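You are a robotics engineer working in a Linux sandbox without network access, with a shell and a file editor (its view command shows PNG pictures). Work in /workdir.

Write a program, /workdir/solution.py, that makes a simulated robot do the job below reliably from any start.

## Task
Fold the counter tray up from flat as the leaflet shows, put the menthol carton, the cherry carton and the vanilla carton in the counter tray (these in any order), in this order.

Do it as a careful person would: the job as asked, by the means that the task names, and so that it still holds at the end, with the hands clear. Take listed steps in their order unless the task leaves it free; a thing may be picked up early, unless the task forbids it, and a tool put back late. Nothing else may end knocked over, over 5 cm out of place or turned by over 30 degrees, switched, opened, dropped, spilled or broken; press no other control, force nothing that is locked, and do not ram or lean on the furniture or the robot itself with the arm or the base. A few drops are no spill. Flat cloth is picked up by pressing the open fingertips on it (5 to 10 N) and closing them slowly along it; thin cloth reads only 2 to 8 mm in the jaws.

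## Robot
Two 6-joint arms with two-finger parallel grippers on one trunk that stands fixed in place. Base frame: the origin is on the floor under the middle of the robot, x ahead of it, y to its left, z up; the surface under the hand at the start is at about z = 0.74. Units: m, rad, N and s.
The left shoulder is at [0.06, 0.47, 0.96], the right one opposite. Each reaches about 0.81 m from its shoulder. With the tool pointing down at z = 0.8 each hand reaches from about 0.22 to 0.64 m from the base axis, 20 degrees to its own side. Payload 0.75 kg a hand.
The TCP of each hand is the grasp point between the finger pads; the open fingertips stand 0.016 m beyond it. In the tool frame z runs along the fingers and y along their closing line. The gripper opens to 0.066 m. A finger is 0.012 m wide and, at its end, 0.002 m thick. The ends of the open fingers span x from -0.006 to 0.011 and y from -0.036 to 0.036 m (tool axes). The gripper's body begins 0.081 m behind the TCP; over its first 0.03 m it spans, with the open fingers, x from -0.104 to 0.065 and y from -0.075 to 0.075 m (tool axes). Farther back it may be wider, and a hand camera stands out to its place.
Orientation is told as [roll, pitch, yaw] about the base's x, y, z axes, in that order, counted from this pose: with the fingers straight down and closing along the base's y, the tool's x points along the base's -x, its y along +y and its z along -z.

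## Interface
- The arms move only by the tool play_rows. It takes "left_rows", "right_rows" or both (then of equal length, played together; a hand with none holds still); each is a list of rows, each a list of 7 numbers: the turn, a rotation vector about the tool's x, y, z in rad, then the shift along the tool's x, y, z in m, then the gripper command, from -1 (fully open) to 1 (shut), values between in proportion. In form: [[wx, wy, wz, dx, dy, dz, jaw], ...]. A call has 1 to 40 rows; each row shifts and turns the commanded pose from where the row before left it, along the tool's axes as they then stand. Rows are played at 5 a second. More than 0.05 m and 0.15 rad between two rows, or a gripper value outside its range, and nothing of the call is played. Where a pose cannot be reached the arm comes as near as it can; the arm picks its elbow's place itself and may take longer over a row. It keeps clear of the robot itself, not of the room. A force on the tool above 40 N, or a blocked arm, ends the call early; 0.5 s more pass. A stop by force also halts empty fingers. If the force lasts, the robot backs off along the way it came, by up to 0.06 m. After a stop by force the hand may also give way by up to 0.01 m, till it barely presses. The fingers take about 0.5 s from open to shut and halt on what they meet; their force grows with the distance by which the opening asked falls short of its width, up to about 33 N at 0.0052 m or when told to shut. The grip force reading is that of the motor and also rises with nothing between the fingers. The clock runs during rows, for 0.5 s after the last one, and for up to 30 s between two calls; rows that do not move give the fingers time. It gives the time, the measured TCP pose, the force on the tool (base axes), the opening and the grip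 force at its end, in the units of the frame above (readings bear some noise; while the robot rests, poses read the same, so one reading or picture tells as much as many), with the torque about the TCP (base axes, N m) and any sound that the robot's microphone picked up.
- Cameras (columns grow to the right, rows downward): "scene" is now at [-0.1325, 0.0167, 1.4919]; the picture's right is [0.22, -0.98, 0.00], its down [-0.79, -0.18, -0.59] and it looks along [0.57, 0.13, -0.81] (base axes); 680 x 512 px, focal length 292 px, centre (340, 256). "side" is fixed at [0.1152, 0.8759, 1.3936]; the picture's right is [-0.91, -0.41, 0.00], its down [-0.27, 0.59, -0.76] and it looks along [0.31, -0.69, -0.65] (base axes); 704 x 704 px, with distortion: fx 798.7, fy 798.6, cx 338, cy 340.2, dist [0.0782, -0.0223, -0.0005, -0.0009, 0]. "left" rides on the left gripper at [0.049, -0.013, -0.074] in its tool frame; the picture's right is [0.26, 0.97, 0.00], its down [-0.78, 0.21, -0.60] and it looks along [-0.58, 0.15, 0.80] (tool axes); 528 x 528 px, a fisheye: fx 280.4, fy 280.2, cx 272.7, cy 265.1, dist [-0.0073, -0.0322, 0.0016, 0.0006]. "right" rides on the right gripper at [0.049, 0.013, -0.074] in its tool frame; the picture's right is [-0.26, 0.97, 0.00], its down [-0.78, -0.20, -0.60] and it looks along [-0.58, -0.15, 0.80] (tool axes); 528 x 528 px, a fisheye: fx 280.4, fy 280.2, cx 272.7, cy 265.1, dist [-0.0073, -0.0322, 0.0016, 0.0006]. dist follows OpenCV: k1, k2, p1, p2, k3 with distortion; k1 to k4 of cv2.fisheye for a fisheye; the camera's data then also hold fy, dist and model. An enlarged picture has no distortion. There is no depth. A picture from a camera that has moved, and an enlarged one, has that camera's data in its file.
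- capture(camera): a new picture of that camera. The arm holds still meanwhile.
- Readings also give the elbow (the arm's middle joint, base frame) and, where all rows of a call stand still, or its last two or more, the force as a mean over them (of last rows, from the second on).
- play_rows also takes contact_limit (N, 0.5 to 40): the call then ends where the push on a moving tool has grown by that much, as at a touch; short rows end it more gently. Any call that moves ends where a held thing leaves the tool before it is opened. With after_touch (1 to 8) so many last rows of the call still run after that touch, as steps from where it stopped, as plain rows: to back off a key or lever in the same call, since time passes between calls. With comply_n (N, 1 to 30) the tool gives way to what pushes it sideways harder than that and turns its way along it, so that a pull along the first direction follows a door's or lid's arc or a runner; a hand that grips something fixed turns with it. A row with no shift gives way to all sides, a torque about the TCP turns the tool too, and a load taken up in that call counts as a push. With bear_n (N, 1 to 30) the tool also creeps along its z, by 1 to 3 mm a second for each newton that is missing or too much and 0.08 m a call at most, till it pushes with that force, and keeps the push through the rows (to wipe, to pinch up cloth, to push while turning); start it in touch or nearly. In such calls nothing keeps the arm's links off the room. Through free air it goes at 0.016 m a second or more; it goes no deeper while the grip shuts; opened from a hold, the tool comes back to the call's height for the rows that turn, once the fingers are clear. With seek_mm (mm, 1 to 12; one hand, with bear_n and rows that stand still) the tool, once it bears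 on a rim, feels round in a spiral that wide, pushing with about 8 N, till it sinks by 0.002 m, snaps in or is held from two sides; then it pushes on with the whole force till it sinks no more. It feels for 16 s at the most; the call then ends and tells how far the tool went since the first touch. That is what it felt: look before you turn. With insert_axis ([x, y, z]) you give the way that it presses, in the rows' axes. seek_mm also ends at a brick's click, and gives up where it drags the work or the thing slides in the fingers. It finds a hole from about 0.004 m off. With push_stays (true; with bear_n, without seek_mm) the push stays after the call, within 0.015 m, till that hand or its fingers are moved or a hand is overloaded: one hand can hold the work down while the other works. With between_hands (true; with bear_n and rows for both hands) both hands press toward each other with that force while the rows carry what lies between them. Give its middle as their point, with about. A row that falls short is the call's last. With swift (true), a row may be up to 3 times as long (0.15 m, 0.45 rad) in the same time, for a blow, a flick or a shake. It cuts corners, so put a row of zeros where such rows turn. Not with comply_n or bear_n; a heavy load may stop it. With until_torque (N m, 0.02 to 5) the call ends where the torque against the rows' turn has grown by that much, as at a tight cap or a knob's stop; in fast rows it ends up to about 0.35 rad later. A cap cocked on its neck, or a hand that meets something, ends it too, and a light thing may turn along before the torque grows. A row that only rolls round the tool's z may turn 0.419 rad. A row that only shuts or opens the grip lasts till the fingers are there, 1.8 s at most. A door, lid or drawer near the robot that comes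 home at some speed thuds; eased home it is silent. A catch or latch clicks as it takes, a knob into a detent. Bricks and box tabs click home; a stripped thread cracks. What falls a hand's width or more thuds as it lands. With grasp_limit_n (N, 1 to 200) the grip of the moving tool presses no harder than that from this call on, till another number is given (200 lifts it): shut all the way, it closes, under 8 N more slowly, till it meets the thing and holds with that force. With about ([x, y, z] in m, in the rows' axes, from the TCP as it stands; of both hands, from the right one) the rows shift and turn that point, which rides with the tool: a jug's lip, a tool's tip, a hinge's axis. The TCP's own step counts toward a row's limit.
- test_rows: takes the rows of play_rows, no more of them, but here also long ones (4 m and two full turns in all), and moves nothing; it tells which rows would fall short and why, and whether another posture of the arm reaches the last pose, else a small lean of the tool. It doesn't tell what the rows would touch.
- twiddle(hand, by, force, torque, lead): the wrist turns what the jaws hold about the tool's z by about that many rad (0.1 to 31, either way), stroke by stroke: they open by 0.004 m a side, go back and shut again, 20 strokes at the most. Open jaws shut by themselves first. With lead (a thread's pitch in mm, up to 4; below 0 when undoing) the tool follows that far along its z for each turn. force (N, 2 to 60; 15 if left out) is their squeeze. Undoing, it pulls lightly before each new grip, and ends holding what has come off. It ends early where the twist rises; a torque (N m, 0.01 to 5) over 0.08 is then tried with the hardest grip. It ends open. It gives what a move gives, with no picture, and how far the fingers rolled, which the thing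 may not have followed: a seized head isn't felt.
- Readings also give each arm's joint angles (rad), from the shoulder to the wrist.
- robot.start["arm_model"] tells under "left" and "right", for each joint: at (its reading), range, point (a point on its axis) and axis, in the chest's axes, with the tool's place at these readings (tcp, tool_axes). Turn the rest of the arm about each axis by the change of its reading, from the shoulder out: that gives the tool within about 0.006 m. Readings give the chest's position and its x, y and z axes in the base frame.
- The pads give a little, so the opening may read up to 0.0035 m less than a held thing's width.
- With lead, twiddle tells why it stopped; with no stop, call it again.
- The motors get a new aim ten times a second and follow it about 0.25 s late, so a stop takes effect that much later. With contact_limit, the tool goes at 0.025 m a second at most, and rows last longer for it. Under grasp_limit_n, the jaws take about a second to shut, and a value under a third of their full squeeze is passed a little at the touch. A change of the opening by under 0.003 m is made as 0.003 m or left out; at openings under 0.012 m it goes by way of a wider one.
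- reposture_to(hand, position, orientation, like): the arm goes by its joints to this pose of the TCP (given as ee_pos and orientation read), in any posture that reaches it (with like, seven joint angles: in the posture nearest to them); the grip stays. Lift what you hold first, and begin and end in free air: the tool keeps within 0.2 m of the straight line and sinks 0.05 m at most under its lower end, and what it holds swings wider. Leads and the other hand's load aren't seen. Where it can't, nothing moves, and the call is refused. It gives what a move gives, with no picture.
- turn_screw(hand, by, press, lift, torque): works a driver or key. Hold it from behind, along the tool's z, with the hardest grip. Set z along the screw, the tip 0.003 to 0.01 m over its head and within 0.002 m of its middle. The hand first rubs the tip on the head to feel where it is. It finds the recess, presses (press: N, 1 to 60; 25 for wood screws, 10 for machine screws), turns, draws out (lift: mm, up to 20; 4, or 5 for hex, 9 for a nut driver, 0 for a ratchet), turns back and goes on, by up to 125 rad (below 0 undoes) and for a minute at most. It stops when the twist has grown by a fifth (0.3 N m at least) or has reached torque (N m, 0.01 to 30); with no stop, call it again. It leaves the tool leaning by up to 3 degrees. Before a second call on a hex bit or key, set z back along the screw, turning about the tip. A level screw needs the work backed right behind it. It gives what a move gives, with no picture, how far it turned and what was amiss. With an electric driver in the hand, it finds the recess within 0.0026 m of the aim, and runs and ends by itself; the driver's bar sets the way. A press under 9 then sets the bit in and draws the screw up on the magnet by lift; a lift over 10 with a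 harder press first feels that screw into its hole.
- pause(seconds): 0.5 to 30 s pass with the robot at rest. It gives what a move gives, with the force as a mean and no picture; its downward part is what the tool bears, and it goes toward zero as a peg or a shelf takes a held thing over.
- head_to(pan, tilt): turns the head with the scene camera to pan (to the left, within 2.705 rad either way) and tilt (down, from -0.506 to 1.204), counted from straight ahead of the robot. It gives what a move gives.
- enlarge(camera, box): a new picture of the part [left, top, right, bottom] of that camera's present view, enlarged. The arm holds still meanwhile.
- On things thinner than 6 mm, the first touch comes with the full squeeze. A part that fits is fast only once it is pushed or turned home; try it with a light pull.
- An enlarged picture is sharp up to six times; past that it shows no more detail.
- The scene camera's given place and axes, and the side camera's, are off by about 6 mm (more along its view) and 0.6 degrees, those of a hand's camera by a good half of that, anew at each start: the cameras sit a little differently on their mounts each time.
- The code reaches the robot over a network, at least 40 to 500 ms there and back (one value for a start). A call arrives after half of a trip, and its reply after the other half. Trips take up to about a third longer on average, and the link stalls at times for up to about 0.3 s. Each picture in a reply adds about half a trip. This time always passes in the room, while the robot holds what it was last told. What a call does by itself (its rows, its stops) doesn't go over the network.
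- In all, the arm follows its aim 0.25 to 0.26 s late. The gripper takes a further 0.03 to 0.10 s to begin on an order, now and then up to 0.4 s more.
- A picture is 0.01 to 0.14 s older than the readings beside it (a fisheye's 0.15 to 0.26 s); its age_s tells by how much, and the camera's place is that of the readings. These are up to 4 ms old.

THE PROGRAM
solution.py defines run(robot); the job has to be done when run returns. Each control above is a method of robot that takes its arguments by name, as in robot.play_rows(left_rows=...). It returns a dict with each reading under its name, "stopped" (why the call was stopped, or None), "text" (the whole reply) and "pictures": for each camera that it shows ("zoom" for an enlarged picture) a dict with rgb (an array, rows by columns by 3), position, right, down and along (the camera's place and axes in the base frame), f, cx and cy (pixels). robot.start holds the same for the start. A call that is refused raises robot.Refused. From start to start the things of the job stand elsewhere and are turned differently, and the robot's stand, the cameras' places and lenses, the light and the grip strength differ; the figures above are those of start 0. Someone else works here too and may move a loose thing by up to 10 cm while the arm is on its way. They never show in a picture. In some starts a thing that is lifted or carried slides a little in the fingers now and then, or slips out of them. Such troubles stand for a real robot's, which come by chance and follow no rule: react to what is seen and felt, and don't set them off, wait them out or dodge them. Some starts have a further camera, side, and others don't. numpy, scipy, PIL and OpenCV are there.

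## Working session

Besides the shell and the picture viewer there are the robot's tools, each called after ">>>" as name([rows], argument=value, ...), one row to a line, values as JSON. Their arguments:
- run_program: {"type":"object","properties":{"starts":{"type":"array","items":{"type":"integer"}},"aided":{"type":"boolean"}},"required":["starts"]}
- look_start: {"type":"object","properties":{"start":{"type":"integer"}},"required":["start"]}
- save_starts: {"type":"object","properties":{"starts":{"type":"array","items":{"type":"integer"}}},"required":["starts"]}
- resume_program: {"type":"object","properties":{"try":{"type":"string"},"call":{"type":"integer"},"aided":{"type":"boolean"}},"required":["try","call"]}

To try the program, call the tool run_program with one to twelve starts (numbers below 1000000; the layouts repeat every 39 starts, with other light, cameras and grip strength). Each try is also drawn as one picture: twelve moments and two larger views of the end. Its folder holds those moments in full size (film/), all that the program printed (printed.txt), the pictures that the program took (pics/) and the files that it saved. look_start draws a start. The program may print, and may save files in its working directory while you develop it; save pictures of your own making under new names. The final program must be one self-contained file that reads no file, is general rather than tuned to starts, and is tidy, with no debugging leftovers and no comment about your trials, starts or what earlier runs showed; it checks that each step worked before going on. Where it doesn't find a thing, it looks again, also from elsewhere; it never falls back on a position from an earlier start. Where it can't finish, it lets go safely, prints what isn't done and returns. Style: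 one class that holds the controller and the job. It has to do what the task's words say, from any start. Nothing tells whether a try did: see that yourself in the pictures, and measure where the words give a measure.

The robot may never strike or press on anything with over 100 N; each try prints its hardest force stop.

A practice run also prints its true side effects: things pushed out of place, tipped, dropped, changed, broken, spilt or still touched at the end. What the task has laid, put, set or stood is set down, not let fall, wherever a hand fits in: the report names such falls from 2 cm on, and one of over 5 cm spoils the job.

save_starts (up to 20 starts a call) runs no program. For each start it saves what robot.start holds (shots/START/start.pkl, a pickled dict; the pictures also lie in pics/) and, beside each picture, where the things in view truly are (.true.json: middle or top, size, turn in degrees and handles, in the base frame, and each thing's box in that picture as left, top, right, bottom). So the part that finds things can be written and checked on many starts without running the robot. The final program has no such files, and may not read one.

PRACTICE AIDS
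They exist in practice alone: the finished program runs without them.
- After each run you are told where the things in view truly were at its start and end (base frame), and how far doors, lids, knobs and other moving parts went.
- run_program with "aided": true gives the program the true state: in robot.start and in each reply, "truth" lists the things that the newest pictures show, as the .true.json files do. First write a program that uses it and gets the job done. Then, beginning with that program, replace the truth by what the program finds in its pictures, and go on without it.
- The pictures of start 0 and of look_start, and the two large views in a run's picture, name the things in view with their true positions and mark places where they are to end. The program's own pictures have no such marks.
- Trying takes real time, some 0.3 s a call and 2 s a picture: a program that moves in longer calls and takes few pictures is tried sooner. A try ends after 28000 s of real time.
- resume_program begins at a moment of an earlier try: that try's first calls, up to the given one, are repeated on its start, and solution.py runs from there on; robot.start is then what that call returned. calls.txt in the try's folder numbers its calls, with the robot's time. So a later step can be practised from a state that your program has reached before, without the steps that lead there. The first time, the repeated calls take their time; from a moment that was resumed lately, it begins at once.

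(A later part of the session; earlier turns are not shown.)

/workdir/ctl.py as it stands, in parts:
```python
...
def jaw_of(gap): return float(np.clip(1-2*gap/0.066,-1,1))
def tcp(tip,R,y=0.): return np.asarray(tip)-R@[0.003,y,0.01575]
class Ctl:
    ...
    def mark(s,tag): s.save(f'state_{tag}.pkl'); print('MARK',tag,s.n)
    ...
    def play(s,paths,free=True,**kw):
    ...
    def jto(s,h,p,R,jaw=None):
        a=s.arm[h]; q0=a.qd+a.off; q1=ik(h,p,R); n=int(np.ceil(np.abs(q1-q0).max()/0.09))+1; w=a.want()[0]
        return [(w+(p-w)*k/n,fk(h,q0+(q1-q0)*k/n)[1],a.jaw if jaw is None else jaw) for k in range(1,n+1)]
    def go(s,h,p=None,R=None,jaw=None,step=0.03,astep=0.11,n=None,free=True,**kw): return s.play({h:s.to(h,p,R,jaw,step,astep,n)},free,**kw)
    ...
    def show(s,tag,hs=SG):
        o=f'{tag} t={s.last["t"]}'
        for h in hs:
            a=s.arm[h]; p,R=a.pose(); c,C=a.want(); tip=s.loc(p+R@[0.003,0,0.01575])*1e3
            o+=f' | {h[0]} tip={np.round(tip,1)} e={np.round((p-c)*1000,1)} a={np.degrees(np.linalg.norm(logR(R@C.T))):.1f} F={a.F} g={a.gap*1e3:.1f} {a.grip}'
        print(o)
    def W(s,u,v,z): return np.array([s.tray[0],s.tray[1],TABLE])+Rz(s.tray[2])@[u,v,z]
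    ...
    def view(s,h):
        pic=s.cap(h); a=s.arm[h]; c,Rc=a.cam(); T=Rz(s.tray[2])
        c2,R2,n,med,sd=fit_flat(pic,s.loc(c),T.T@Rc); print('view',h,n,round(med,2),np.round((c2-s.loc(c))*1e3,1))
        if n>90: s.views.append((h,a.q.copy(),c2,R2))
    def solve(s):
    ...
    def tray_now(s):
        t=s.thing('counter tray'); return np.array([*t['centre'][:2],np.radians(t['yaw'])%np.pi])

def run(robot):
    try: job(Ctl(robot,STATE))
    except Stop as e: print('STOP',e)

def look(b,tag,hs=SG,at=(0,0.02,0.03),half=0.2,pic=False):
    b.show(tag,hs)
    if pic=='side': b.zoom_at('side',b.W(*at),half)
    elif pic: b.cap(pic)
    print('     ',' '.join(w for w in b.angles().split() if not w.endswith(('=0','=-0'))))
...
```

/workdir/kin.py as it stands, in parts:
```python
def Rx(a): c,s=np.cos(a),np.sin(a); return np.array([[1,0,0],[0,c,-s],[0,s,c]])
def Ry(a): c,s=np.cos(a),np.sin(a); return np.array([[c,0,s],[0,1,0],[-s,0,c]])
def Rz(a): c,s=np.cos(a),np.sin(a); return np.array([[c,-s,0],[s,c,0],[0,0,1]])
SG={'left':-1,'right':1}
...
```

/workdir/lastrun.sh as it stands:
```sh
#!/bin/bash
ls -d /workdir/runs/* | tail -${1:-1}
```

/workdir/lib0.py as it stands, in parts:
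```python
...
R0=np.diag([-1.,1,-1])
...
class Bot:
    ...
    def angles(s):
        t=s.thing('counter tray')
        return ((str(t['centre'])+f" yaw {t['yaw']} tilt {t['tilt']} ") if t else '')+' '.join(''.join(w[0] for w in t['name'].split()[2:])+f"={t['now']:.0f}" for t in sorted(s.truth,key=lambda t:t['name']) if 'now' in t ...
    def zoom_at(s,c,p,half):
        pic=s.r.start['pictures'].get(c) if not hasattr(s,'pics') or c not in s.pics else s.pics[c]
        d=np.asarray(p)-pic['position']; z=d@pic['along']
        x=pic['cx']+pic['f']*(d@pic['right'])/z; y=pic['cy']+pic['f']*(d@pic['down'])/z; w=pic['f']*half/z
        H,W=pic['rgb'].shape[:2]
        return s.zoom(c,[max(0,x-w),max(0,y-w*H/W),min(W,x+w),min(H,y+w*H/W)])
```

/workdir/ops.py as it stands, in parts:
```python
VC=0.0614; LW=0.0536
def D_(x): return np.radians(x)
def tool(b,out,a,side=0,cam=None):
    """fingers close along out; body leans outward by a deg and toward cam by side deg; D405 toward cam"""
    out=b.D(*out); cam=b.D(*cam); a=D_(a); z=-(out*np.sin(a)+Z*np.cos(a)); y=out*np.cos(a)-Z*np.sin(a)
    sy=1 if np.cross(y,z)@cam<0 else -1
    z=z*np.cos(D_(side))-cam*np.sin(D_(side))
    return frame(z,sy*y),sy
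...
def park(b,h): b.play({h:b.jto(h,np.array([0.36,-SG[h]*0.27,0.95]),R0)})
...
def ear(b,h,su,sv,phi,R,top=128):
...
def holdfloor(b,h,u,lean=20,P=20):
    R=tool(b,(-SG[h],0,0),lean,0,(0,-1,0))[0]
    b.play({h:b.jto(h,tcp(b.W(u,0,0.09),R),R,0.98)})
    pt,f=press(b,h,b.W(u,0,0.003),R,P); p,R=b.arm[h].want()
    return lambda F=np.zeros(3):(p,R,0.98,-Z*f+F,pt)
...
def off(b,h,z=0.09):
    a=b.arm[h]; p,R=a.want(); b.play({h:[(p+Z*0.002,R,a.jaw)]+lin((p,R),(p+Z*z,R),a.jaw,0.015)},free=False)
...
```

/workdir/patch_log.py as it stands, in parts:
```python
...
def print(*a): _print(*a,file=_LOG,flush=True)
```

```bash
cd /workdir; cat lib0.py kin.py vis0.py patch_log.py mk.py mont.py; cat e40.py; echo ---; cat e39.py; echo ---; cat e38.py; echo; cat off.py
```

```text
import numpy as np, time, json, pickle
from scipy.spatial.transform import Rotation as Rot
np.set_printoptions(precision=4, suppress=True, linewidth=200)
R0=np.diag([-1.,1,-1])
def rpy2R(o): return Rot.from_euler('xyz',o).as_matrix()@R0
def R2rpy(R): return Rot.from_matrix(R@R0).as_euler('xyz')
def rv(v): return Rot.from_rotvec(v).as_matrix()
def logR(R): return Rot.from_matrix(R).as_rotvec()
def unit(v): v=np.asarray(v,float); return v/np.linalg.norm(v)
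def frame(z,y):
    z=unit(z); y=np.asarray(y,float); y=unit(y-z*(y@z)); return np.column_stack([np.cross(y,z),y,z])
class Bot:
    def __init__(s,robot):
        s.r=robot; s.last=robot.start; s.truth=robot.start.get('truth')
        s.cmd={h:s.pose(h) for h in ('left','right')}
        s.jaw={h:1-2*s.last[h+'_finger_gap']/0.066 for h in s.cmd}
        s.jaw={h:float(np.clip(v,-1,1)) for h,v in s.jaw.items()}
    def pose(s,h): return np.array(s.last[h+'_ee_pos']),rpy2R(s.last[h+'_orientation'])
    def upd(s,r):
        if 'left_ee_pos' in r: s.last=r
        s.truth=r.get('truth')
        for l in r['text'].split('\n'):
            if not l.startswith(('t:','left_','right_','chest','head pan','left joints allow','right joints allow','taken','stops so far')) and 'times; it has' not in l: print('   >>',l)
        return r
    def show(s,tag,hs=('left','right')):
        o=f'{tag} t={s.last["t"]}'
        for h in hs:
            p,R=s.pose(h); c,C=s.cmd[h]
            o+=f' | {h[0]} p={p} e={np.round((p-c)*1000,1)} a={np.round(np.degrees(logR(R@C.T)),1)} F={s.last[h+"_force"]} g={s.last[h+"_finger_gap"]}'
        print(o)
    def play(s,paths,**kw):
        n=max(len(v) for v in paths.values())
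        rows={}
        for h,v in paths.items():
            v=list(v)+[v[-1]]*(n-len(v)); p,R=s.cmd[h]; rr=[]
            for q,Q,j in v:
                rr.append([*map(float,logR(R.T@Q)),*map(float,R.T@(q-p)),float(j)]); p,R=q,Q
            rows[h]=rr; s.cmd[h]=(p,R); s.jaw[h]=v[-1][2]
        for i in range(0,n,40):
            r=s.upd(s.r.play_rows(**{h+'_rows':rr[i:i+40] for h,rr in rows.items()},**kw))
            if r['stopped']: break
        return r
    def line(s,h,p=None,R=None,jaw=None,step=0.03,astep=0.12,n=None,frm=None):
        p0,Q0=(frm or s.cmd[h])[:2]; p=p0 if p is None else np.asarray(p,float); R=Q0 if R is None else R
        jaw=s.jaw[h] if jaw is None else jaw
        w=logR(Q0.T@R)
        n=n or max(1,int(np.ceil(max(np.linalg.norm(p-p0)/step,np.linalg.norm(w)/astep))))
        return [(p0+(p-p0)*k/n,Q0@rv(w*k/n),jaw) for k in range(1,n+1)]
    def go(s,h,p=None,R=None,jaw=None,step=0.03,astep=0.12,n=None,**kw):
        return s.play({h:s.line(h,p,R,jaw,step,astep,n)},**kw)
    def cap(s,c): return s.upd(s.r.capture(camera=c))['pictures'][c]
    def zoom(s,c,box): return s.upd(s.r.enlarge(camera=c,box=[int(b) for b in box]))['pictures']['zoom']
    def thing(s,n):
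        for t in s.truth or []:
            if t['name']==n: return t
    def angles(s):
        t=s.thing('counter tray')
        return ((str(t['centre'])+f" yaw {t['yaw']} tilt {t['tilt']} ") if t else '')+' '.join(''.join(w[0] for w in t['name'].split()[2:])+f"={t['now']:.0f}" for t in sorted(s.truth,key=lambda t:t['name']) if 'now' in t)
    def zoom_at(s,c,p,half):
        pic=s.r.start['pictures'].get(c) if not hasattr(s,'pics') or c not in s.pics else s.pics[c]
        d=np.asarray(p)-pic['position']; z=d@pic['along']
        x=pic['cx']+pic['f']*(d@pic['right'])/z; y=pic['cy']+pic['f']*(d@pic['down'])/z; w=pic['f']*half/z
        H,W=pic['rgb'].shape[:2]
        return s.zoom(c,[max(0,x-w),max(0,y-w*H/W),min(W,x+w),min(H,y+w*H/W)])
def Rx(a): c,s=np.cos(a),np.sin(a); return np.array([[1,0,0],[0,c,-s],[0,s,c]])
def Ry(a): c,s=np.cos(a),np.sin(a); return np.array([[c,0,s],[0,1,0],[-s,0,c]])
def Rz(a): c,s=np.cos(a),np.sin(a); return np.array([[c,-s,0],[s,c,0],[0,0,1]])
SG={'left':-1,'right':1}
L1=np.hypot(0.3,0.06); A1=np.arctan2(0.06,0.3); L2=0.3; L3=0.2
PERM=np.array([[0,0,1],[0,1,0],[-1,0,0.]])
QLO=np.array([-3.054,-1.815,0.035,-3.054,-1.83,-3.054]); QHI=np.array([3.054,1.2217,3.107,3.054,2.199,3.054])
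def shoulder(h): return np.array([0.06,-0.47*SG[h],0.96])
def fk(h,q):
    s=SG[h]; A=Rz(s*q[0]); e=shoulder(h)+A@Ry(q[1]+A1)@[0,0,L1]; F=A@Ry(q[1]+q[2]-np.pi/2); w=e+F[:,0]*L2
    R=F@Rx(s*q[3])@Ry(q[4])@Rx(s*q[5])@PERM
    return w+L3*R[:,2],R,e,w
def ik(h,p,R):
    s=SG[h]; w=p-L3*R[:,2]-shoulder(h); az=np.arctan2(w[1],w[0]); r=np.hypot(w[0],w[1]); d=np.hypot(r,w[2])
    if d>L1+L2-1e-4: return None
    el=np.arctan2(w[2],r); q2=np.pi/2-el-np.arccos((L1**2+d*d-L2**2)/(2*L1*d))-A1
    pit=-el+np.arccos((L2**2+d*d-L1**2)/(2*L2*d))
    G=(Rz(az)@Ry(pit)).T@R@PERM.T
    return np.array([s*az,q2,pit-q2+np.pi/2,s*np.arctan2(G[1,0],-G[2,0]),np.arccos(np.clip(G[0,0],-1,1)),s*np.arctan2(G[0,1],G[0,2])])
def q6(q7): return np.delete(np.array(q7),2)
import cv2
from scipy import ndimage as ndi
def cam_of(pic):
    return np.array(pic['position'],float), Rot.from_matrix(np.column_stack([pic['right'],pic['down'],pic['along']])).as_matrix()
def proj(pic,X):
    """camera-frame points to pixels"""
    f=pic['f']; fy=pic.get('fy',f); m=pic.get('model')
    if m=='fisheye':
        r=np.hypot(X[:,0],X[:,1])+1e-12; th=np.arctan2(r,X[:,2]); k=pic['dist']; t2=th*th
        s=th*(1+t2*(k[0]+t2*(k[1]+t2*(k[2]+t2*k[3]))))/r
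        x,y=X[:,0]*s,X[:,1]*s
    else:
        x,y=X[:,0]/X[:,2],X[:,1]/X[:,2]
        if m=='radial':
            k=pic['dist']; r2=x*x+y*y; s=1+k[0]*r2+k[1]*r2*r2+k[4]*r2**3
            x,y=x*s+2*k[2]*x*y+k[3]*(r2+2*x*x),y*s+k[2]*(r2+2*y*y)+2*k[3]*x*y
    return np.column_stack([pic['cx']+f*x,pic['cy']+fy*y])
QUAD=np.array([(0,115),(112.45,115),(112.45,113),(144,111),(168.9,97.3),(168.9,68.3),(168.9,59.3),(226,56.3),(226,0)])/1000
SLOT=np.array([(106.2,19.8),(106.2,45.4),(110.8,45.4),(110.8,19.8),(106.2,19.8)])/1000
def outline(step=0.004):
    P=[];N=[]
    for poly,sg in ((QUAD,1),(SLOT,-1)):
        for a,b in zip(poly[:-1],poly[1:]):
            L=np.linalg.norm(b-a); n=int(L/step)
            d=(b-a)/L
            for k in range(n):
                p=a+(b-a)*(k+0.5)/n
                if p[0]>0.225 and 0.018<p[1]<0.047: continue
                for su in(1,-1):
                    for sv in(1,-1):
                        P.append([su*p[0],sv*p[1],0.003]); N.append([-su*d[1]*sg,sv*d[0]*sg,0])
    return np.array(P),np.array(N)
def samp(im,uv): return ndi.map_coordinates(im,[uv[...,1],uv[...,0]],order=1,mode='constant',cval=np.nan)
def fit_flat(pic,c,Rc,ranges=(30,20,12,8,5,4,3,3),dbg=None):
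    """camera pose (c,Rc) in the tray frame"""
    rgb=pic['rgb'].astype('f4'); T=cv2.GaussianBlur(rgb[...,1]-rgb[...,0],(0,0),0.8); L=cv2.GaussianBlur(rgb.mean(2),(0,0),0.8)
    P,N=outline()
    lvl=np.percentile(T[T>15],50) if (T>15).sum()>100 else 30; tab=np.percentile(L,80)
    for rg in ranges:
        X=(P-c)@Rc; uv=proj(pic,X); tn=np.cross(N,[0,0,1]); t=proj(pic,(P+tn*1e-3-c)@Rc)-uv; t/=np.linalg.norm(t,axis=1)[:,None]
        n=np.column_stack([t[:,1],-t[:,0]]); n*=np.sign(((proj(pic,(P+N*1e-3-c)@Rc)-uv)*n).sum(1))[:,None]
        s=np.arange(-rg-4,rg+4.1,0.5); S=uv[:,None]+s[None,:,None]*n[:,None]
        a=samp(T,S); l=samp(L,S)
        g=np.nan_to_num(a[:,6:-10]-a[:,10:-6]); ok=(a[:,:-16]>0.5*lvl)&(np.maximum(l[:,16:],l[:,13:-3])>0.6*tab)
        g=g*ok; ss=s[8:-8]
        k=np.argmax(g*(1-0.3*np.abs(ss)/rg),1); i=np.arange(len(k)); good=(g[i,k]>0.35*lvl)&(k>0)&(k<len(ss)-1)&(X[:,2]>0.25*np.linalg.norm(X,axis=1))
        km=np.clip(k,2,len(ss)-3); ww=np.stack([g[i,km+d] for d in range(-2,3)],1); ww=np.maximum(ww-0.6*ww.max(1,keepdims=True),0)+1e-9
        off=ss[km]+0.5*(ww*np.arange(-2,3)).sum(1)/ww.sum(1)
        tgt=uv+off[:,None]*n
        for it in range(3):
            res=lambda d:((proj(pic,(P[good]-c-d[:3])@(rv(d[3:])@Rc))-tgt[good])*n[good]).sum(1)
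            r=res(np.zeros(6)); J=np.column_stack([(res(np.eye(6)[j]*1e-5)-r)/1e-5 for j in range(6)])
            sc=max(0.5,rg/5); w=1/(1+(r/sc)**2)
            H=J.T@(J*w[:,None])/sc**2+np.diag([1/0.01**2]*3+[1/0.05**2]*3)
            d=-np.linalg.solve(H,J.T@(w*r)/sc**2); c=c+d[:3]; Rc=rv(d[3:])@Rc
    if dbg is not None:
        im=pic['rgb'][...,::-1].copy()
        for p,g_ in zip(proj(pic,(P-c)@Rc),good): cv2.circle(im,tuple(np.round(p).astype(int).tolist()),1,(0,0,255) if g_ else (255,0,0),-1)
        dbg.append(im)
    return c,Rc,int((np.abs(r)<1.2).sum()),float(np.median(np.abs(r))),np.sqrt(np.diag(np.linalg.inv(H)))
_LOG=open('log.txt','w')
_print=print
def print(*a): _print(*a,file=_LOG,flush=True)
import sys,base64,pickle,glob
# mk.py exp.py [run-prefix tag]
src=''.join(open(f).read() for f in ('patch_log.py','lib0.py','kin.py','vis0.py','ctl.py','ops.py',sys.argv[1]))
st='None'
if len(sys.argv)>2:
    d=glob.glob(f'runs/{sys.argv[2]}*')[0]; raw=open(f'{d}/state_{sys.argv[3]}.pkl','rb').read(); print(d,'call',pickle.loads(raw)['n'])
    st=f'pickle.loads(__import__("base64").b64decode({base64.b64encode(raw)!r}))'
open('solution.py','w').write(src+f'\nSTATE={st}\n')
import sys,cv2,numpy as np,glob
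# usage: mont.py dir pattern cols scale [indices]
d,pat,cols,sc=sys.argv[1],sys.argv[2],int(sys.argv[3]),float(sys.argv[4])
import re
fs=sorted([f for f in glob.glob(d+'/pics/*.png') if re.search(pat,f.split('/')[-1])],key=lambda f:int(f.split('/')[-1].split('_')[0]))
if len(sys.argv)>5: fs=[fs[int(i)] for i in sys.argv[5].split(',')]
ims=[]
for f in fs:
    im=cv2.imread(f); im=(255*(im/255.)**0.8).astype('u1'); im=cv2.resize(im,None,fx=sc,fy=sc,interpolation=cv2.INTER_AREA)
    cv2.putText(im,f.split('/')[-1][:-4],(3,14),0,0.5,(0,0,255),1); ims.append(im)
H=max(i.shape[0] for i in ims); W=max(i.shape[1] for i in ims)
ims=[cv2.copyMakeBorder(i,0,H-i.shape[0],0,W-i.shape[1],0) for i in ims]
while len(ims)%cols: ims.append(np.zeros_like(ims[0]))
cv2.imwrite('/workdir/v/a.png',np.vstack([np.hstack(ims[i:i+cols]) for i in range(0,len(ims),cols)]))
print(len(fs))
def job(b):
    b.cap('side'); b.tray=b.tray_now(); crease2(b,'left','right',-1); crease2(b,'left','right',1); b.mark('walls')
    b.cap('side'); b.tray=b.tray_now(); park(b,'left'); H=holdfloor(b,'right',-0.05); R=tool(b,(1,0,0),20,0,(0,-1,0))[0]
    ear(b,'left',1,1,ang(b,'back wall'),R); ear(b,'left',1,-1,86,R); b.mark('ears')
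    earpinch(b,'left',1,1); earpinch(b,'left',1,-1); b.mark('ears2')
---
def job(b):
    h='left'; a=b.arm[h]; jaws(b,h,1,3,grasp_limit_n=9); look(b,'light',[h])
    r=b.arm['right']; p,R=r.want(); b.play({'right':[(p,R,jaw_of(x)) for x in (0.004,.01,.02,.03,.045)]},free=False); off(b,'right'); look(b,'free',['right'])
    H=holdwall(b,'right',-0.06,-1); b.play({'right':[H(8,0,x) for x in (-3,-6,-9,-6)]},free=False); look(b,'in',['right']); b.mark('both')
    p,R=a.want()
    for k in (1,2,3):
        b.play({h:[(p-Z*z,R,1) for z in np.linspace(k-1,k,4)[1:]*0.005]},free=False); look(b,'down',[h])
    jaws(b,h,1,3,grasp_limit_n=200); look(b,'hard',[h],pic='side')
    b.play({h:[(p-Z*z,R,1) for z in (.018,.021,.024)]},free=False); look(b,'down',[h])
    jaws(b,h,jaw_of(0.03),3); look(b,'open',[h]); off(b,h); look(b,'open',[h],pic='side')
---
def job(b):
    h='left'; su=1; a=b.arm[h]; out=(su,0,0); cam=(0,-1,0); sy=tool(b,out,0,0,cam)[1]; T=lambda al:tool(b,out,al,0,cam)[0]; I=np.interp
    dirv=lambda x:b.D(su*np.cos(D_(x)),0,np.sin(D_(x)))
    def chain(be,bend,r): return b.W(su*0.1159,0,0.0015)+dirv(be)*0.053+dirv(be+bend/2)*0.0067+dirv(be+bend)*r+dirv(be+bend-90)*0.0015
    def P(t,al,g,F=np.zeros(3)): R=T(al); return (tcp(t,R,-sy*(g/2+0.001)),R,jaw_of(g),F,t)
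    g=0.05; b.play({h:[P(chain(90,y,0.035),25,g,3*dirv(180+y)) for y in (105,95,92)]},free=False); look(b,'eased',[h])
    off(b,'right'); look(b,'off',[h])
    for sv in (-1,1):
        H=holdwall(b,'right',-0.06,sv,al0=8 if sv>0 else 0)
        b.play({'right':[H(5,0,x) for x in (3,0,-3,-6)]},free=False); look(b,'in',['right'])
        if sv<0: b.play({'right':[H(2,0,-3,jaw_of(x)) for x in (0.004,.01,.02,.03,.045)]},free=False); off(b,'right'); look(b,'free',['right'])
    b.play({'right':[H(12,0,-3)]},free=False); p=92; b.mark('upright')
    for x in (115,140,160,180):
        b.play({h:[P(chain(90,y,0.035),I(y,[90,115,150],[25,15,0]),min(g,max(0.007,su*(0.1175*su-b.loc(chain(90,y,0.035))[0])+I(y,[90,115,140,180],[.02,.012,.004,0]))),3*dirv(180+y)*(y<150)) for y in np.linspace(p,x,5)[1:]]},free=False); p=x; look(b,f'roll {x}',[h],pic='side' if x in (160,) else 0)
    jaws(b,h,1,3); look(b,'pinch',[h],pic='side'); b.mark('pinched')
    jaws(b,h,jaw_of(0.03),3); look(b,'open',[h]); off(b,h); look(b,'open',[h],pic='side')

for f in ('lib0.py','kin.py','vis0.py','ctl.py','ops.py'): exec(open(f).read())
class B(Ctl):
    def __init__(s,tray): s.tray=np.array(tray)
```

```bash
cd /workdir; cat runs/060_start33/log.txt | cut -c1-150; ls runs/060_start33 runs/060_start33/pics
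```

```text
  press t=202.2 | r tip=[-27.9  19.1   4.9] e=[ 0.2 -0.  -0.3] a=0.4 F=[ 4.7  6.  14.5] g=0.0 18.7
  press t=203.1 | r tip=[-28.   19.    4.8] e=[ 0.2 -0.1 -0.4] a=0.2 F=[ 8.4  9.2 20.9] g=0.0 18.7
to 146 t=207.8 | l tip=[ 17.9 -26.5  33.2] e=[ 2.9 -2.1  2.3] a=0.8 F=[14.1 -9.2 12.2] g=0.0 18.7
      [0.384, 0.012, 0.741] yaw 88.0 tilt 0 bw=80 fw=144 lbe=-7 lfe=-19 rbe=-7 rfe=-19
back t=210.7 | l tip=[ 20.6 -83.4  40.5] e=[ 0.2  0.6 -0.5] a=0.4 F=[-9.3  7.1  0.8] g=0.0 18.8
      [0.383, 0.012, 0.741] yaw 88.0 tilt 0 bw=80 fw=81 lbe=-7 lfe=-8 rbe=-7 rfe=-8
to 146 t=213.8 | l tip=[ 18.  -24.3  31.2] e=[ 0.8 -1.9  0.3] a=0.9 F=[ 9.  -6.8 13.7] g=0.0 18.9
      [0.383, 0.012, 0.741] yaw 88.0 tilt 0 bw=80 fw=147 lbe=-7 lfe=-27 rbe=-7 rfe=-27
wait t=219.5 | l tip=[ 18.8 -18.3  22.5] e=[-4.9 -1.1 -8.3] a=0.6 F=[ 8.5 -6.4  9.1] g=0.0 17.9
      [0.382, 0.012, 0.741] yaw 88.0 tilt 0 bw=80 fw=159 lbe=-7 lfe=-73 rbe=-7 rfe=-73
back t=222.2 | l tip=[ 20.7 -82.9  39.6] e=[-0.2  0.8 -1.5] a=0.5 F=[-8.2  8.1  1.3] g=0.0 19.1
      [0.382, 0.012, 0.741] yaw 88.0 tilt 0 bw=80 fw=93 lbe=-7 lfe=-38 rbe=-7 rfe=-38
off t=226.1
      [0.382, 0.011, 0.741] yaw 88.0 tilt 0 bw=80 fw=93 lbe=-7 lfe=-38 rbe=-7 rfe=-38
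  press t=234.3 | r tip=[-28.1 -21.4   4.9] e=[ 0.  -0.1 -0.3] a=0.2 F=[ 3.1  3.9 14.4] g=0.0 18.9
  press t=235.2 | r tip=[-28.  -21.4   4.8] e=[-0.  -0.1 -0.4] a=0.4 F=[ 8.5  9.3 20. ] g=0.0 18.9
  press t=236.1 | r tip=[-28.  -21.5   4.7] e=[ 0.1 -0.1 -0.5] a=0.3 F=[ 9.8  8.2 25.3] g=0.0 18.9
to 146 t=240.8 | l tip=[21.8 25.8 31.7] e=[-2.3  1.8  0.9] a=0.6 F=[-11.5   7.3  18.4] g=0.0 19.0
      [0.382, 0.012, 0.741] yaw 88.0 tilt 0 bw=148 fw=93 lbe=-30 lfe=-38 rbe=-30 rfe=-38
back t=243.7 | l tip=[18.8 83.  41.4] e=[ 0.1 -1.2  0.4] a=0.1 F=[ 4.9 -6.6 -4.2] g=0.0 18.3
      [0.382, 0.012, 0.741] yaw 88.0 tilt 0 bw=84 fw=93 lbe=-14 lfe=-38 rbe=-14 rfe=-38
to 146 t=246.8 | l tip=[22.6 25.  30.4] e=[-1.5  2.5 -0.4] a=0.7 F=[-9.4  6.6 18.9] g=0.0 18.5
      [0.382, 0.012, 0.741] yaw 88.0 tilt 0 bw=149 fw=93 lbe=-32 lfe=-38 rbe=-32 rfe=-38
wait t=252.5 | l tip=[22.8 22.4 25.5] e=[ 1.1  2.6 -5.3] a=0.9 F=[-2.2 -2.4 10.2] g=0.0 18.5
      [0.382, 0.012, 0.741] yaw 88.0 tilt 0 bw=156 fw=93 lbe=-63 lfe=-38 rbe=-63 rfe=-38
back t=255.1 | l tip=[18.8 83.  41.6] e=[ 0.  -1.2  0.6] a=0.2 F=[ 5.6 -6.4 -4.3] g=0.0 18.9
      [0.382, 0.012, 0.741] yaw 88.0 tilt 0 bw=92 fw=93 lbe=-33 lfe=-38 rbe=-33 rfe=-38
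off t=259.1
      [0.381, 0.011, 0.741] yaw 88.0 tilt 0 bw=92 fw=93 lbe=-33 lfe=-38 rbe=-33 rfe=-38
MARK walls 154
  press t=272.3 | r tip=[-48.7  -0.4   3.1] e=[ 0.1  0.  -0.4] a=0.2 F=[ 4.7  4.9 15.4] g=0.0 18.8
  press t=273.2 | r tip=[-48.6  -0.4   3.1] e=[ 0.1  0.  -0.4] a=0.5 F=[ 6.4  7.6 19.1] g=0.0 18.7
   >> stopped in row 3 (left hand): the force on the tool passed its limit at 40 N (the readings are from after the stop); the commanded pose is now t
STOPPED t=278.0 | l tip=[151.9  79.1  38.4] e=[0. 0. 0.] a=0.0 F=[2.7 0.6 5.3] g=0.0 18.6 | r tip=[-51.7  -3.5   3. ] e=[ 3.  -3.2 -0.4] a=0.5 F=[-0.1
[0.384, 0.008, 0.741] yaw 88.0 tilt 0 bw=81 fw=93 lbe=-36 lfe=-38 liw=-0 low=0 lwt=-0 rbe=-24 riw=-0 row=0 rwt=-0
STOP stopped
runs/060_start33:
calls.txt
film
film.png
log.txt
pics
printed.txt
solution.py
state_walls.pkl

runs/060_start33/pics:
156_side.json
156_side.png
167_zoom.json
167_zoom.png
185_zoom.json
185_zoom.png
193_side.json
193_side.png
```

View /workdir/start0/pics/000_scene.png

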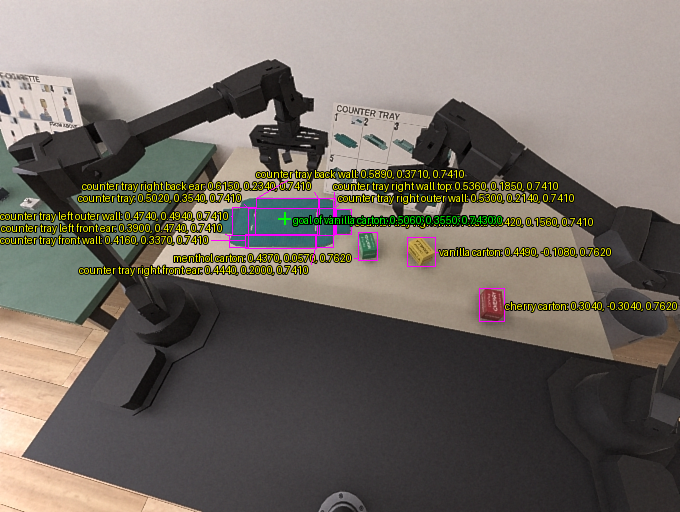

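```bash
cd /workdir
cat > e41.py <<'E'
def job(b):
    V=[]
    for u,v,z,yaw,tu,tv in ((0.15,0,0.12,-1.57,0.1,0),(0.12,0.0,0.07,-1.57,0.45,0),(0.12,-0.03,0.08,-1.57,0.2,0.3),(0.13,0.05,0.06,-0.8,0.2,-0.2),(0.2,0,0.07,0,0.65,0),(0.16,0,0.08,0,0.0,0),(0.13,0.04,0.06,0.8,0.3,-0.1),(0.13,0.05,0.06,1.57,0.1,0.15),(0.13,-0.03,0.07,1.57,0.3,-0.3),(0.14,0,0.12,1.57,0.45,0)):
        P={h:(b.W(-SG[h]*u,v,z),Rx(SG[h]*tu)@Ry(-tv)@Rz(SG[h]*yaw)@R0) for h in SG}
        b.play({h:b.jto(h,*P[h]) for h in SG}); b.show('cal')
        for h in SG: b.view(h); V.append((h,b.arm[h].q.copy(),b.arm[h].qc.copy(),b.arm[h].run.copy()))
    pickle.dump(V,open('V.pkl','wb')); b.mark('cal0'); b.solve(); b.mark('cal')
E
python3 mk.py e41.py 017 cal
```

```text
runs/017_start33 call 14
```

>>> resume_program(try="017_start33", call=14, aided=true)

```text
start 33: the program ran to its end; ended at 54 s after 30 calls; force stops 0; side effects: none; picture: runs/061_start33/film.png
truly, at the start (base frame, m): counter tray middle [0.383, 0.014, 0.741], turned 88.0 degrees; menthol carton middle [0.546, 0.413, 0.762], turned -117.0 degrees; counter tray inside top [0.379, 0.014, 0.743], turned 88.0 degrees; cherry carton middle [0.604, -0.29, 0.762], turned 134.0 degrees; vanilla carton middle [0.396, -0.309, 0.762], turned -142.0 degrees; counter tray right wall top middle [0.388, 0.186, 0.741], turned to 0.0 degrees (shut 90.0, open 0.0); counter tray right outer wall middle [0.387, 0.156, 0.741], turned to 0.0 degrees (shut 90.0, open 0.0); counter tray right inner wall middle [0.389, 0.216, 0.741], turned to 0.0 degrees (shut 90.0, open 0.0); counter tray right back ear middle [0.3, 0.156, 0.741], turned to 0.0 degrees (shut 90.0, open 0.0); counter tray right front ear middle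 [0.474, 0.151, 0.741], turned to 0.0 degrees (shut 90.0, open 0.0); counter tray back wall middle [0.295, 0.016, 0.741], turned to 0.0 degrees (shut 90.0, open 0.0); counter tray front wall middle [0.472, 0.012, 0.741], turned to 0.0 degrees (shut 90.0, open 0.0); counter tray left inner wall middle [0.378, -0.188, 0.741], turned to 0.0 degrees (shut 90.0, open 0.0); counter tray left wall top middle [0.379, -0.158, 0.741], turned to 0.0 degrees (shut 90.0, open 0.0); counter tray left outer wall middle [0.38, -0.129, 0.741], turned to 0.0 degrees (shut 90.0, open 0.0); counter tray left back ear middle [0.293, -0.123, 0.741], turned to 0.0 degrees (shut 90.0, open 0.0)
truly, at the end (base frame, m): counter tray middle [0.383, 0.014, 0.741], turned 88.0 degrees; menthol carton middle [0.546, 0.413, 0.762], turned -117.0 degrees; counter tray inside top [0.379, 0.014, 0.743], turned 88.0 degrees; cherry carton middle [0.604, -0.29, 0.762], turned 134.0 degrees; vanilla carton middle [0.396, -0.309, 0.762], turned -142.0 degrees; counter tray left outer wall middle [0.38, -0.129, 0.741], turned to 0.0 degrees (shut 90.0, open 0.0); counter tray right outer wall middle [0.387, 0.156, 0.741], turned to 0.0 degrees (shut 90.0, open 0.0); counter tray left wall top middle [0.379, -0.158, 0.741], turned to 0.0 degrees (shut 90.0, open 0.0); counter tray right wall top middle [0.388, 0.186, 0.741], turned to 0.0 degrees (shut 90.0, open 0.0); counter tray left inner wall middle [0.378, -0.188, 0.741], turned to 0.0 degrees (shut 90.0, open 0.0); counter tray right inner wall middle [0.389, 0.216, 0.741], turned to 0.0 degrees (shut 90.0, open 0.0); counter tray right front ear middle [0.474, 0.151, 0.741], turned to 0.0 degrees (shut 90.0, open 0.0); counter tray left front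 ear middle [0.466, -0.128, 0.741], turned to 0.0 degrees (shut 90.0, open 0.0); counter tray left back ear middle [0.293, -0.123, 0.741], turned to 0.0 degrees (shut 90.0, open 0.0); counter tray right back ear middle [0.3, 0.156, 0.741], turned to 0.0 degrees (shut 90.0, open 0.0); counter tray front wall middle [0.472, 0.012, 0.741], turned to 0.0 degrees (shut 90.0, open 0.0)
truly, parts that move: counter tray right wall top turns from 90 (shut) to 0 (open) degrees: 0 at the start, 0 to 0 on the way, 0 at the end; counter tray right outer wall turns from 90 (shut) to 0 (open) degrees: 0 at the start, 0 to 0 on the way, 0 at the end; counter tray right inner wall turns from 90 (shut) to 0 (open) degrees: 0 at the start, 0 to 0 on the way, 0 at the end; counter tray right back ear turns from 90 (shut) to 0 (open) degrees: 0 at the start, 0 to 0 on the way, 0 at the end; counter tray right front ear turns from 90 (shut) to 0 (open) degrees: 0 at the start, 0 to 0 on the way, 0 at the end; counter tray back wall turns from 90 (shut) to 0 (open) degrees: 0 at the start, 0 to 0 on the way, 0 at the end; counter tray front wall turns from 90 (shut) to 0 (open) degrees: 0 at the start, 0 to 0 on the way, 0 at the end; counter tray left inner wall turns from 90 (shut) to 0 (open) degrees: 0 at the start, 0 to 0 on the way, 0 at the end
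```

```bash
cd /workdir; cat $(./lastrun.sh)/log.txt | grep -v '^cal' | cut -c1-130; python3 mont.py $(./lastrun.sh) 'left' 5 0.5
```

```text
view left 148 0.06 [-0.6 -0.6  0.1]
view right 158 0.04 [ 0.1 -1.   0.4]
view left 156 0.05 [ 0.4 -0.8  0.2]
view right 164 0.04 [-1.  -1.5 -0.1]
view left 109 0.06 [ 0.9 -0.5 -0.3]
view right 127 0.06 [-0.9 -1.5 -0.2]
view left 102 0.08 [-0.1  0.3 -0.2]
view right 113 0.06 [-0.6 -0.1 -0.7]
view left 254 0.09 [0.1 0.9 0.4]
view right 218 0.07 [-1.6 -1.7  1.2]
view left 92 0.08 [-0.2  1.  -0.5]
view right 95 0.06 [ 0.1  1.1 -0.9]
view left 196 0.06 [ 0.3 -0.1 -0.6]
view right 194 0.05 [-1.  -0.5 -0.1]
view left 225 0.08 [ 0.4 -0.2 -0.5]
view right 225 0.07 [-1.2  0.2 -0.6]
view left 228 0.09 [ 0.6 -0.5 -0.4]
view right 234 0.09 [-0.7 -1.6 -0.4]
view left 238 0.08 [ 0.5 -0.2 -0.5]
view right 229 0.06 [-0.9 -0.4  0.5]
MARK cal0 44
off [-0.93 -0.19  0.08  1.72  0.66 -2.57] [ 5.4 -1.1 -8.2 -0.7  2.  -3.4]
off [ 0.82 -0.08  0.12 -1.6  -1.88  1.66] [-0.9 -1.5  0.3  0.3 -4.2 -2.1]
tray [0.3856 0.0144 1.5553] res [0.53 0.72 0.49 0.63 0.55 0.5 ]
MARK cal 44
10
```

View /workdir/v/a.png

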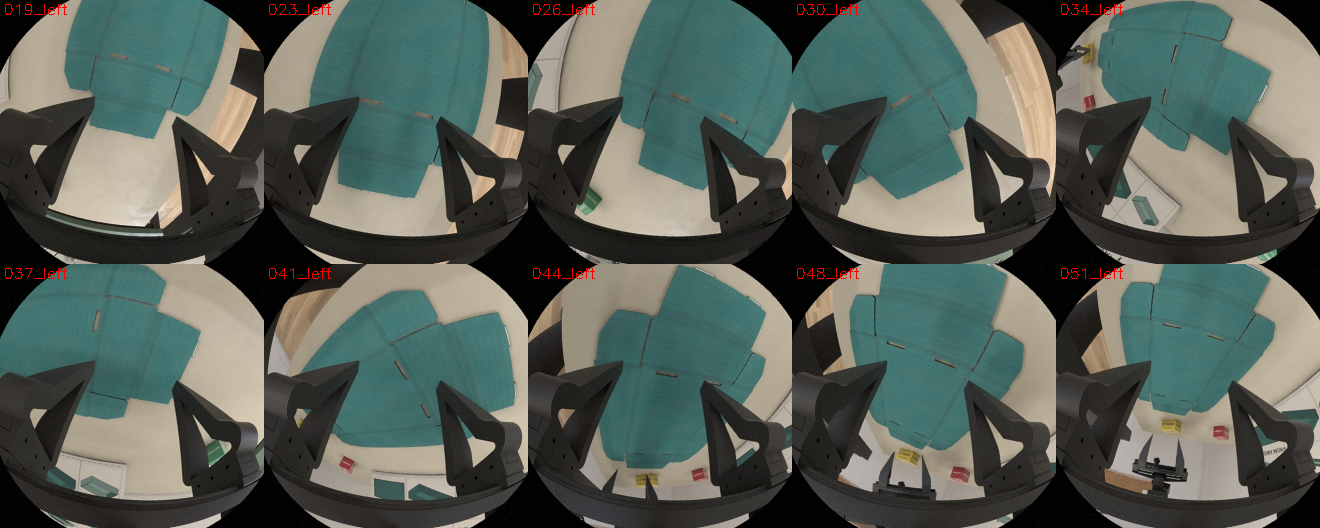

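```bash
cd /workdir; python3 - <<'E'
import pickle,glob,numpy as np
np.set_printoptions(precision=2,suppress=True,linewidth=160)
for r,t in (('017','cal'),('061','cal'),('047','far'),('060','walls')):
    d=pickle.load(open(glob.glob(f'runs/{r}*')[0]+f'/state_{t}.pkl','rb'))
    print(r,d['tray']*[1e3,1e3,57.3])
    for h,a in d['arm'].items(): print('  ',h,np.degrees(a['off']),a['mx']*1e3,'bias',a['bias'].T.ravel()*1e3)
E
```

```text
017 [385.68  13.13  89.22]
   left [-0.75 -0.09 -0.17  1.61  0.82 -2.2 ] [ 5.44 -1.01 -8.14 -0.32  1.81 -3.13] bias [-1.87 -2.71  4.13  4.36 -1.91 -3.98 -0.43 -0.38 -0.5   0.05  0.36  0.21]
   right [ 0.79 -0.17  0.23 -1.72 -1.85  1.67] [-0.91 -1.64  0.25 -0.86 -3.48 -2.86] bias [-0.04 -2.68  4.41  0.2  -2.68  1.35 -0.01 -0.2   0.49 -0.44 -0.43  0.3 ]
061 [385.57  14.42  89.12]
   left [-0.93 -0.19  0.08  1.72  0.66 -2.57] [ 5.44 -1.07 -8.17 -0.75  1.95 -3.4 ] bias [ 0.37 -4.86  9.91  2.02 -7.16 -0.32 -0.01 -1.14 -0.42  0.75  0.85  1.59]
   right [ 0.82 -0.08  0.12 -1.6  -1.88  1.66] [-0.87 -1.49  0.29  0.32 -4.19 -2.13] bias [ 1.5  -0.18 -1.54 -5.03  2.    8.47  0.31  0.29  2.54  1.16  0.7   1.59]
047 [387.     9.    88.01]
   left [-0.75 -0.09 -0.17  1.61  0.82 -2.2 ] [ 5.44 -1.01 -8.14 -0.32  1.81 -3.13] bias [-0.75 -0.95  5.34 -2.55 -3.16 -2.29  0.03 -1.54 -0.89  0.46  0.72  0.25]
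   right [ 0.8   0.22 -0.04 -1.72 -1.67  1.64] [-0.91 -1.64  0.25 -0.86 -3.48 -2.86] bias [-2.44 -1.19  3.38  3.28 -4.52 -2.97  0.18  0.07  0.67 -0.65  0.45  2.64]
060 [384.    11.    88.01]
   left [-0.75 -0.09 -0.17  1.61  0.82 -2.2 ] [ 5.44 -1.01 -8.14 -0.32  1.81 -3.13] bias [  1.1    0.88  -7.   -12.1    6.94  10.56  -0.15  -0.3    0.04  -0.33   0.41   0.17]
   right [ 0.8   0.22 -0.04 -1.72 -1.67  1.64] [-0.91 -1.64  0.25 -0.86 -3.48 -2.86] bias [ 0.37 -2.8   7.49  6.93 -8.39 -5.1   0.2   0.38  0.98 -0.69  0.91  1.5 ]
```

```bash
cd /workdir; python3 - <<'E'
import pickle,glob,json,numpy as np,cv2
P=pickle.load(open('poses.pkl','rb')); print(P[33])
ims=[]
for k in range(39):
    s=pickle.load(open(f'shots/{k}/start.pkl','rb')); p=s['pictures']['scene']
    if k<8: print(k,p['rgb'].shape,round(p['f']),p.get('model'),np.round(p['position'],3),s.get('head pan, tilt'),list(s['pictures']))
    im=p['rgb'][...,::-1]; ims.append(cv2.resize(im,(200,150),interpolation=cv2.INTER_AREA))
ims.append(ims[0]*0)
cv2.imwrite('v/a.png',np.vstack([np.hstack(ims[i:i+8]) for i in range(0,40,8)]))
zs=set()
for f in glob.glob('shots/*/pics/*scene.true.json'):
    for t in json.load(open(f)) if isinstance(json.load(open(f)),list) else []:
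        if t['name']=='counter tray': zs.add((t['centre'][2],tuple(t.get('size',()))))
print(zs)
E
```

```text
[np.float64(0.3833523683364875), np.float64(0.013875367791140725), np.float64(1.5440825676088745)]
0 (512, 680, 3) 292 None [-0.132  0.017  1.492] [0.22, 0.946] ['scene', 'right', 'left', 'side']
1 (512, 680, 3) 314 None [-0.14   0.008  1.482] [0.117, 1.08] ['scene', 'right', 'left', 'side']
2 (512, 680, 3) 348 None [-0.13   0.007  1.493] [0.091, 0.927] ['scene', 'right', 'left', 'side']
3 (512, 680, 3) 307 None [-0.126 -0.009  1.499] [-0.112, 0.859] ['scene', 'right', 'left', 'side']
4 (512, 680, 3) 283 None [-0.129 -0.009  1.495] [-0.115, 0.908] ['scene', 'right', 'left', 'side']
5 (512, 680, 3) 296 None [-0.137  0.009  1.485] [0.126, 1.035] ['scene', 'right', 'left', 'side']
6 (512, 680, 3) 280 None [-0.137 -0.015  1.486] [-0.213, 1.019] ['scene', 'right', 'left', 'side']
7 (512, 680, 3) 288 None [-0.131 -0.02   1.495] [-0.255, 0.909] ['scene', 'right', 'left', 'side']
set()
```

View /workdir/v/a.png

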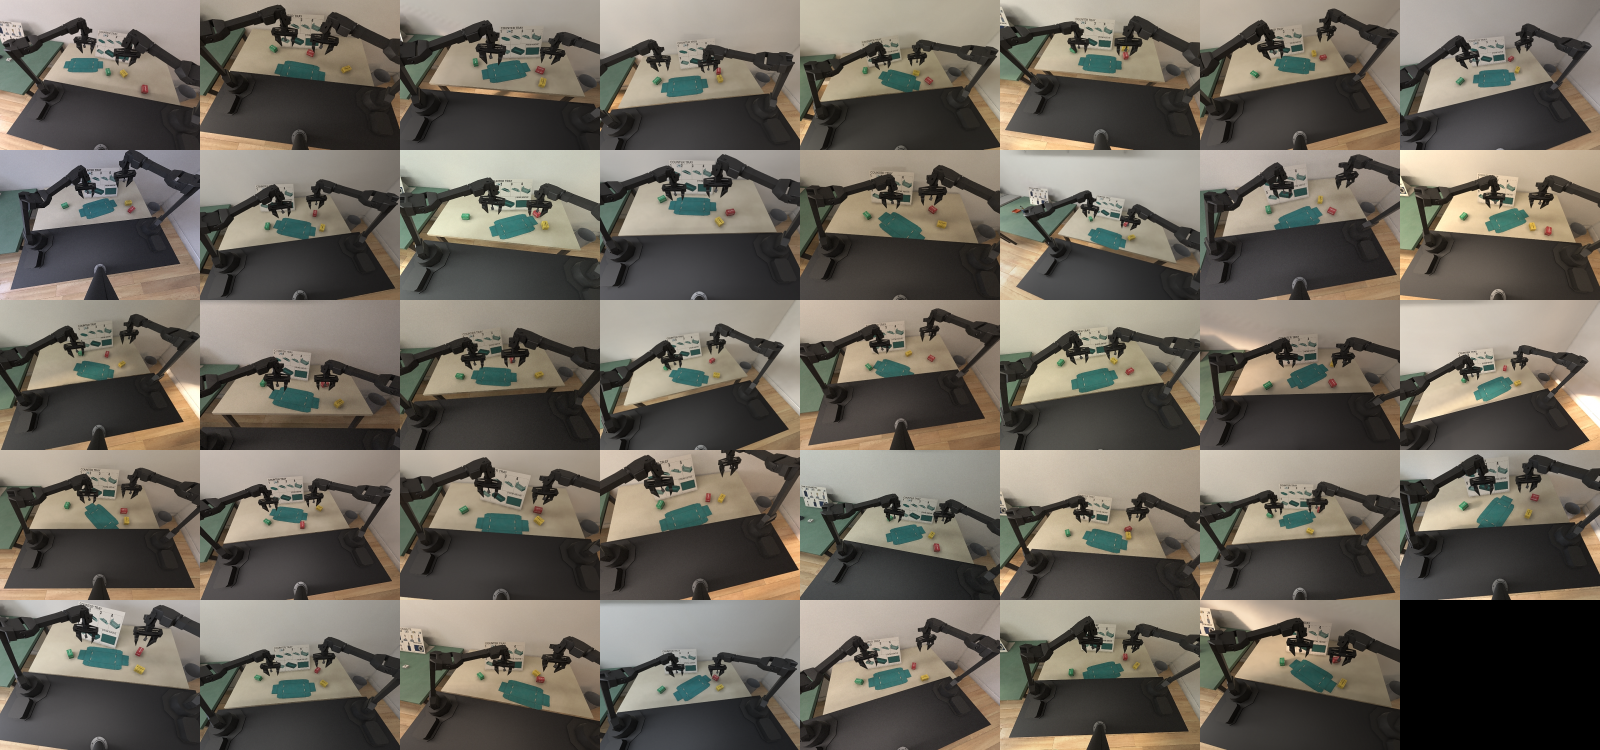

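```bash
cd /workdir; cat >> ops.py <<'E'
def recal(b):
    for h,o,m in (('left',[-0.93,-0.19,0.08,1.72,0.66,-2.57],[5.44,-1.07,-8.17,-0.75,1.95,-3.4]),('right',[0.82,-0.08,0.12,-1.6,-1.88,1.66],[-0.87,-1.49,0.29,0.32,-4.19,-2.13])):
        b.arm[h].off=np.radians(o); b.arm[h].mx=np.array(m)*1e-3
def where(b):
    pic=b.zoom_at('scene',b.W(0,0,0.02),0.27); b.tray=b.tray_now()+[0.0022,0.0005,0.015]; print('WHERE',b.angles())
def ear2(b,h,su,sv,gaps=(0.024,0.02),e0=-75):
    a=b.arm[h]; R,sy=tool(b,(0,sv,0),0,12,(su,0,0)); g=0.056; z=0.027
    def P(u,v,g): return (tcp(b.W(su*u,sv*v,z),R,-sy*g/2),R,jaw_of(g))
    def A(e,r=0.036): return P(0.11245+r*np.cos(D_(e)),VC-r*np.sin(D_(e)),g)
    def C(x): return P(0.095,0.0635-x,x)
    w=A(e0); b.play({h:b.jto(h,w[0]+Z*0.06,R,w[2])}); b.go(h,w[0],step=0.015)
    b.play({h:[A(e) for e in np.linspace(e0,120,14)]},free=False); look(b,'swept',[h],pic='side')
    for x in gaps:
        b.play({h:[C(y) for y in np.r_[0.045,0.036,np.linspace(0.03,x,3),x,x]]},free=False); look(b,'pinched',[h],pic='side')
        b.play({h:[C(0.03),C(0.036)]+[A(e) for e in (120,105,90,75,60,45)]},free=False); look(b,'back',[h])
        if x!=gaps[-1]: b.play({h:[A(e) for e in np.linspace(45,120,6)]},free=False)
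    off(b,h,0.06)
E
cat > e42.py <<'E'
def job(b):
    recal(b); park(b,'left'); park(b,'right'); where(b); H=holdfloor(b,'right',-0.05)
    ear2(b,'left',1,1); ear2(b,'left',1,-1,(0.02,0.016)); b.mark('ears'); park(b,'left'); where(b)
E
python3 mk.py e42.py 060 walls
```

```text
runs/060_start33 call 154
```

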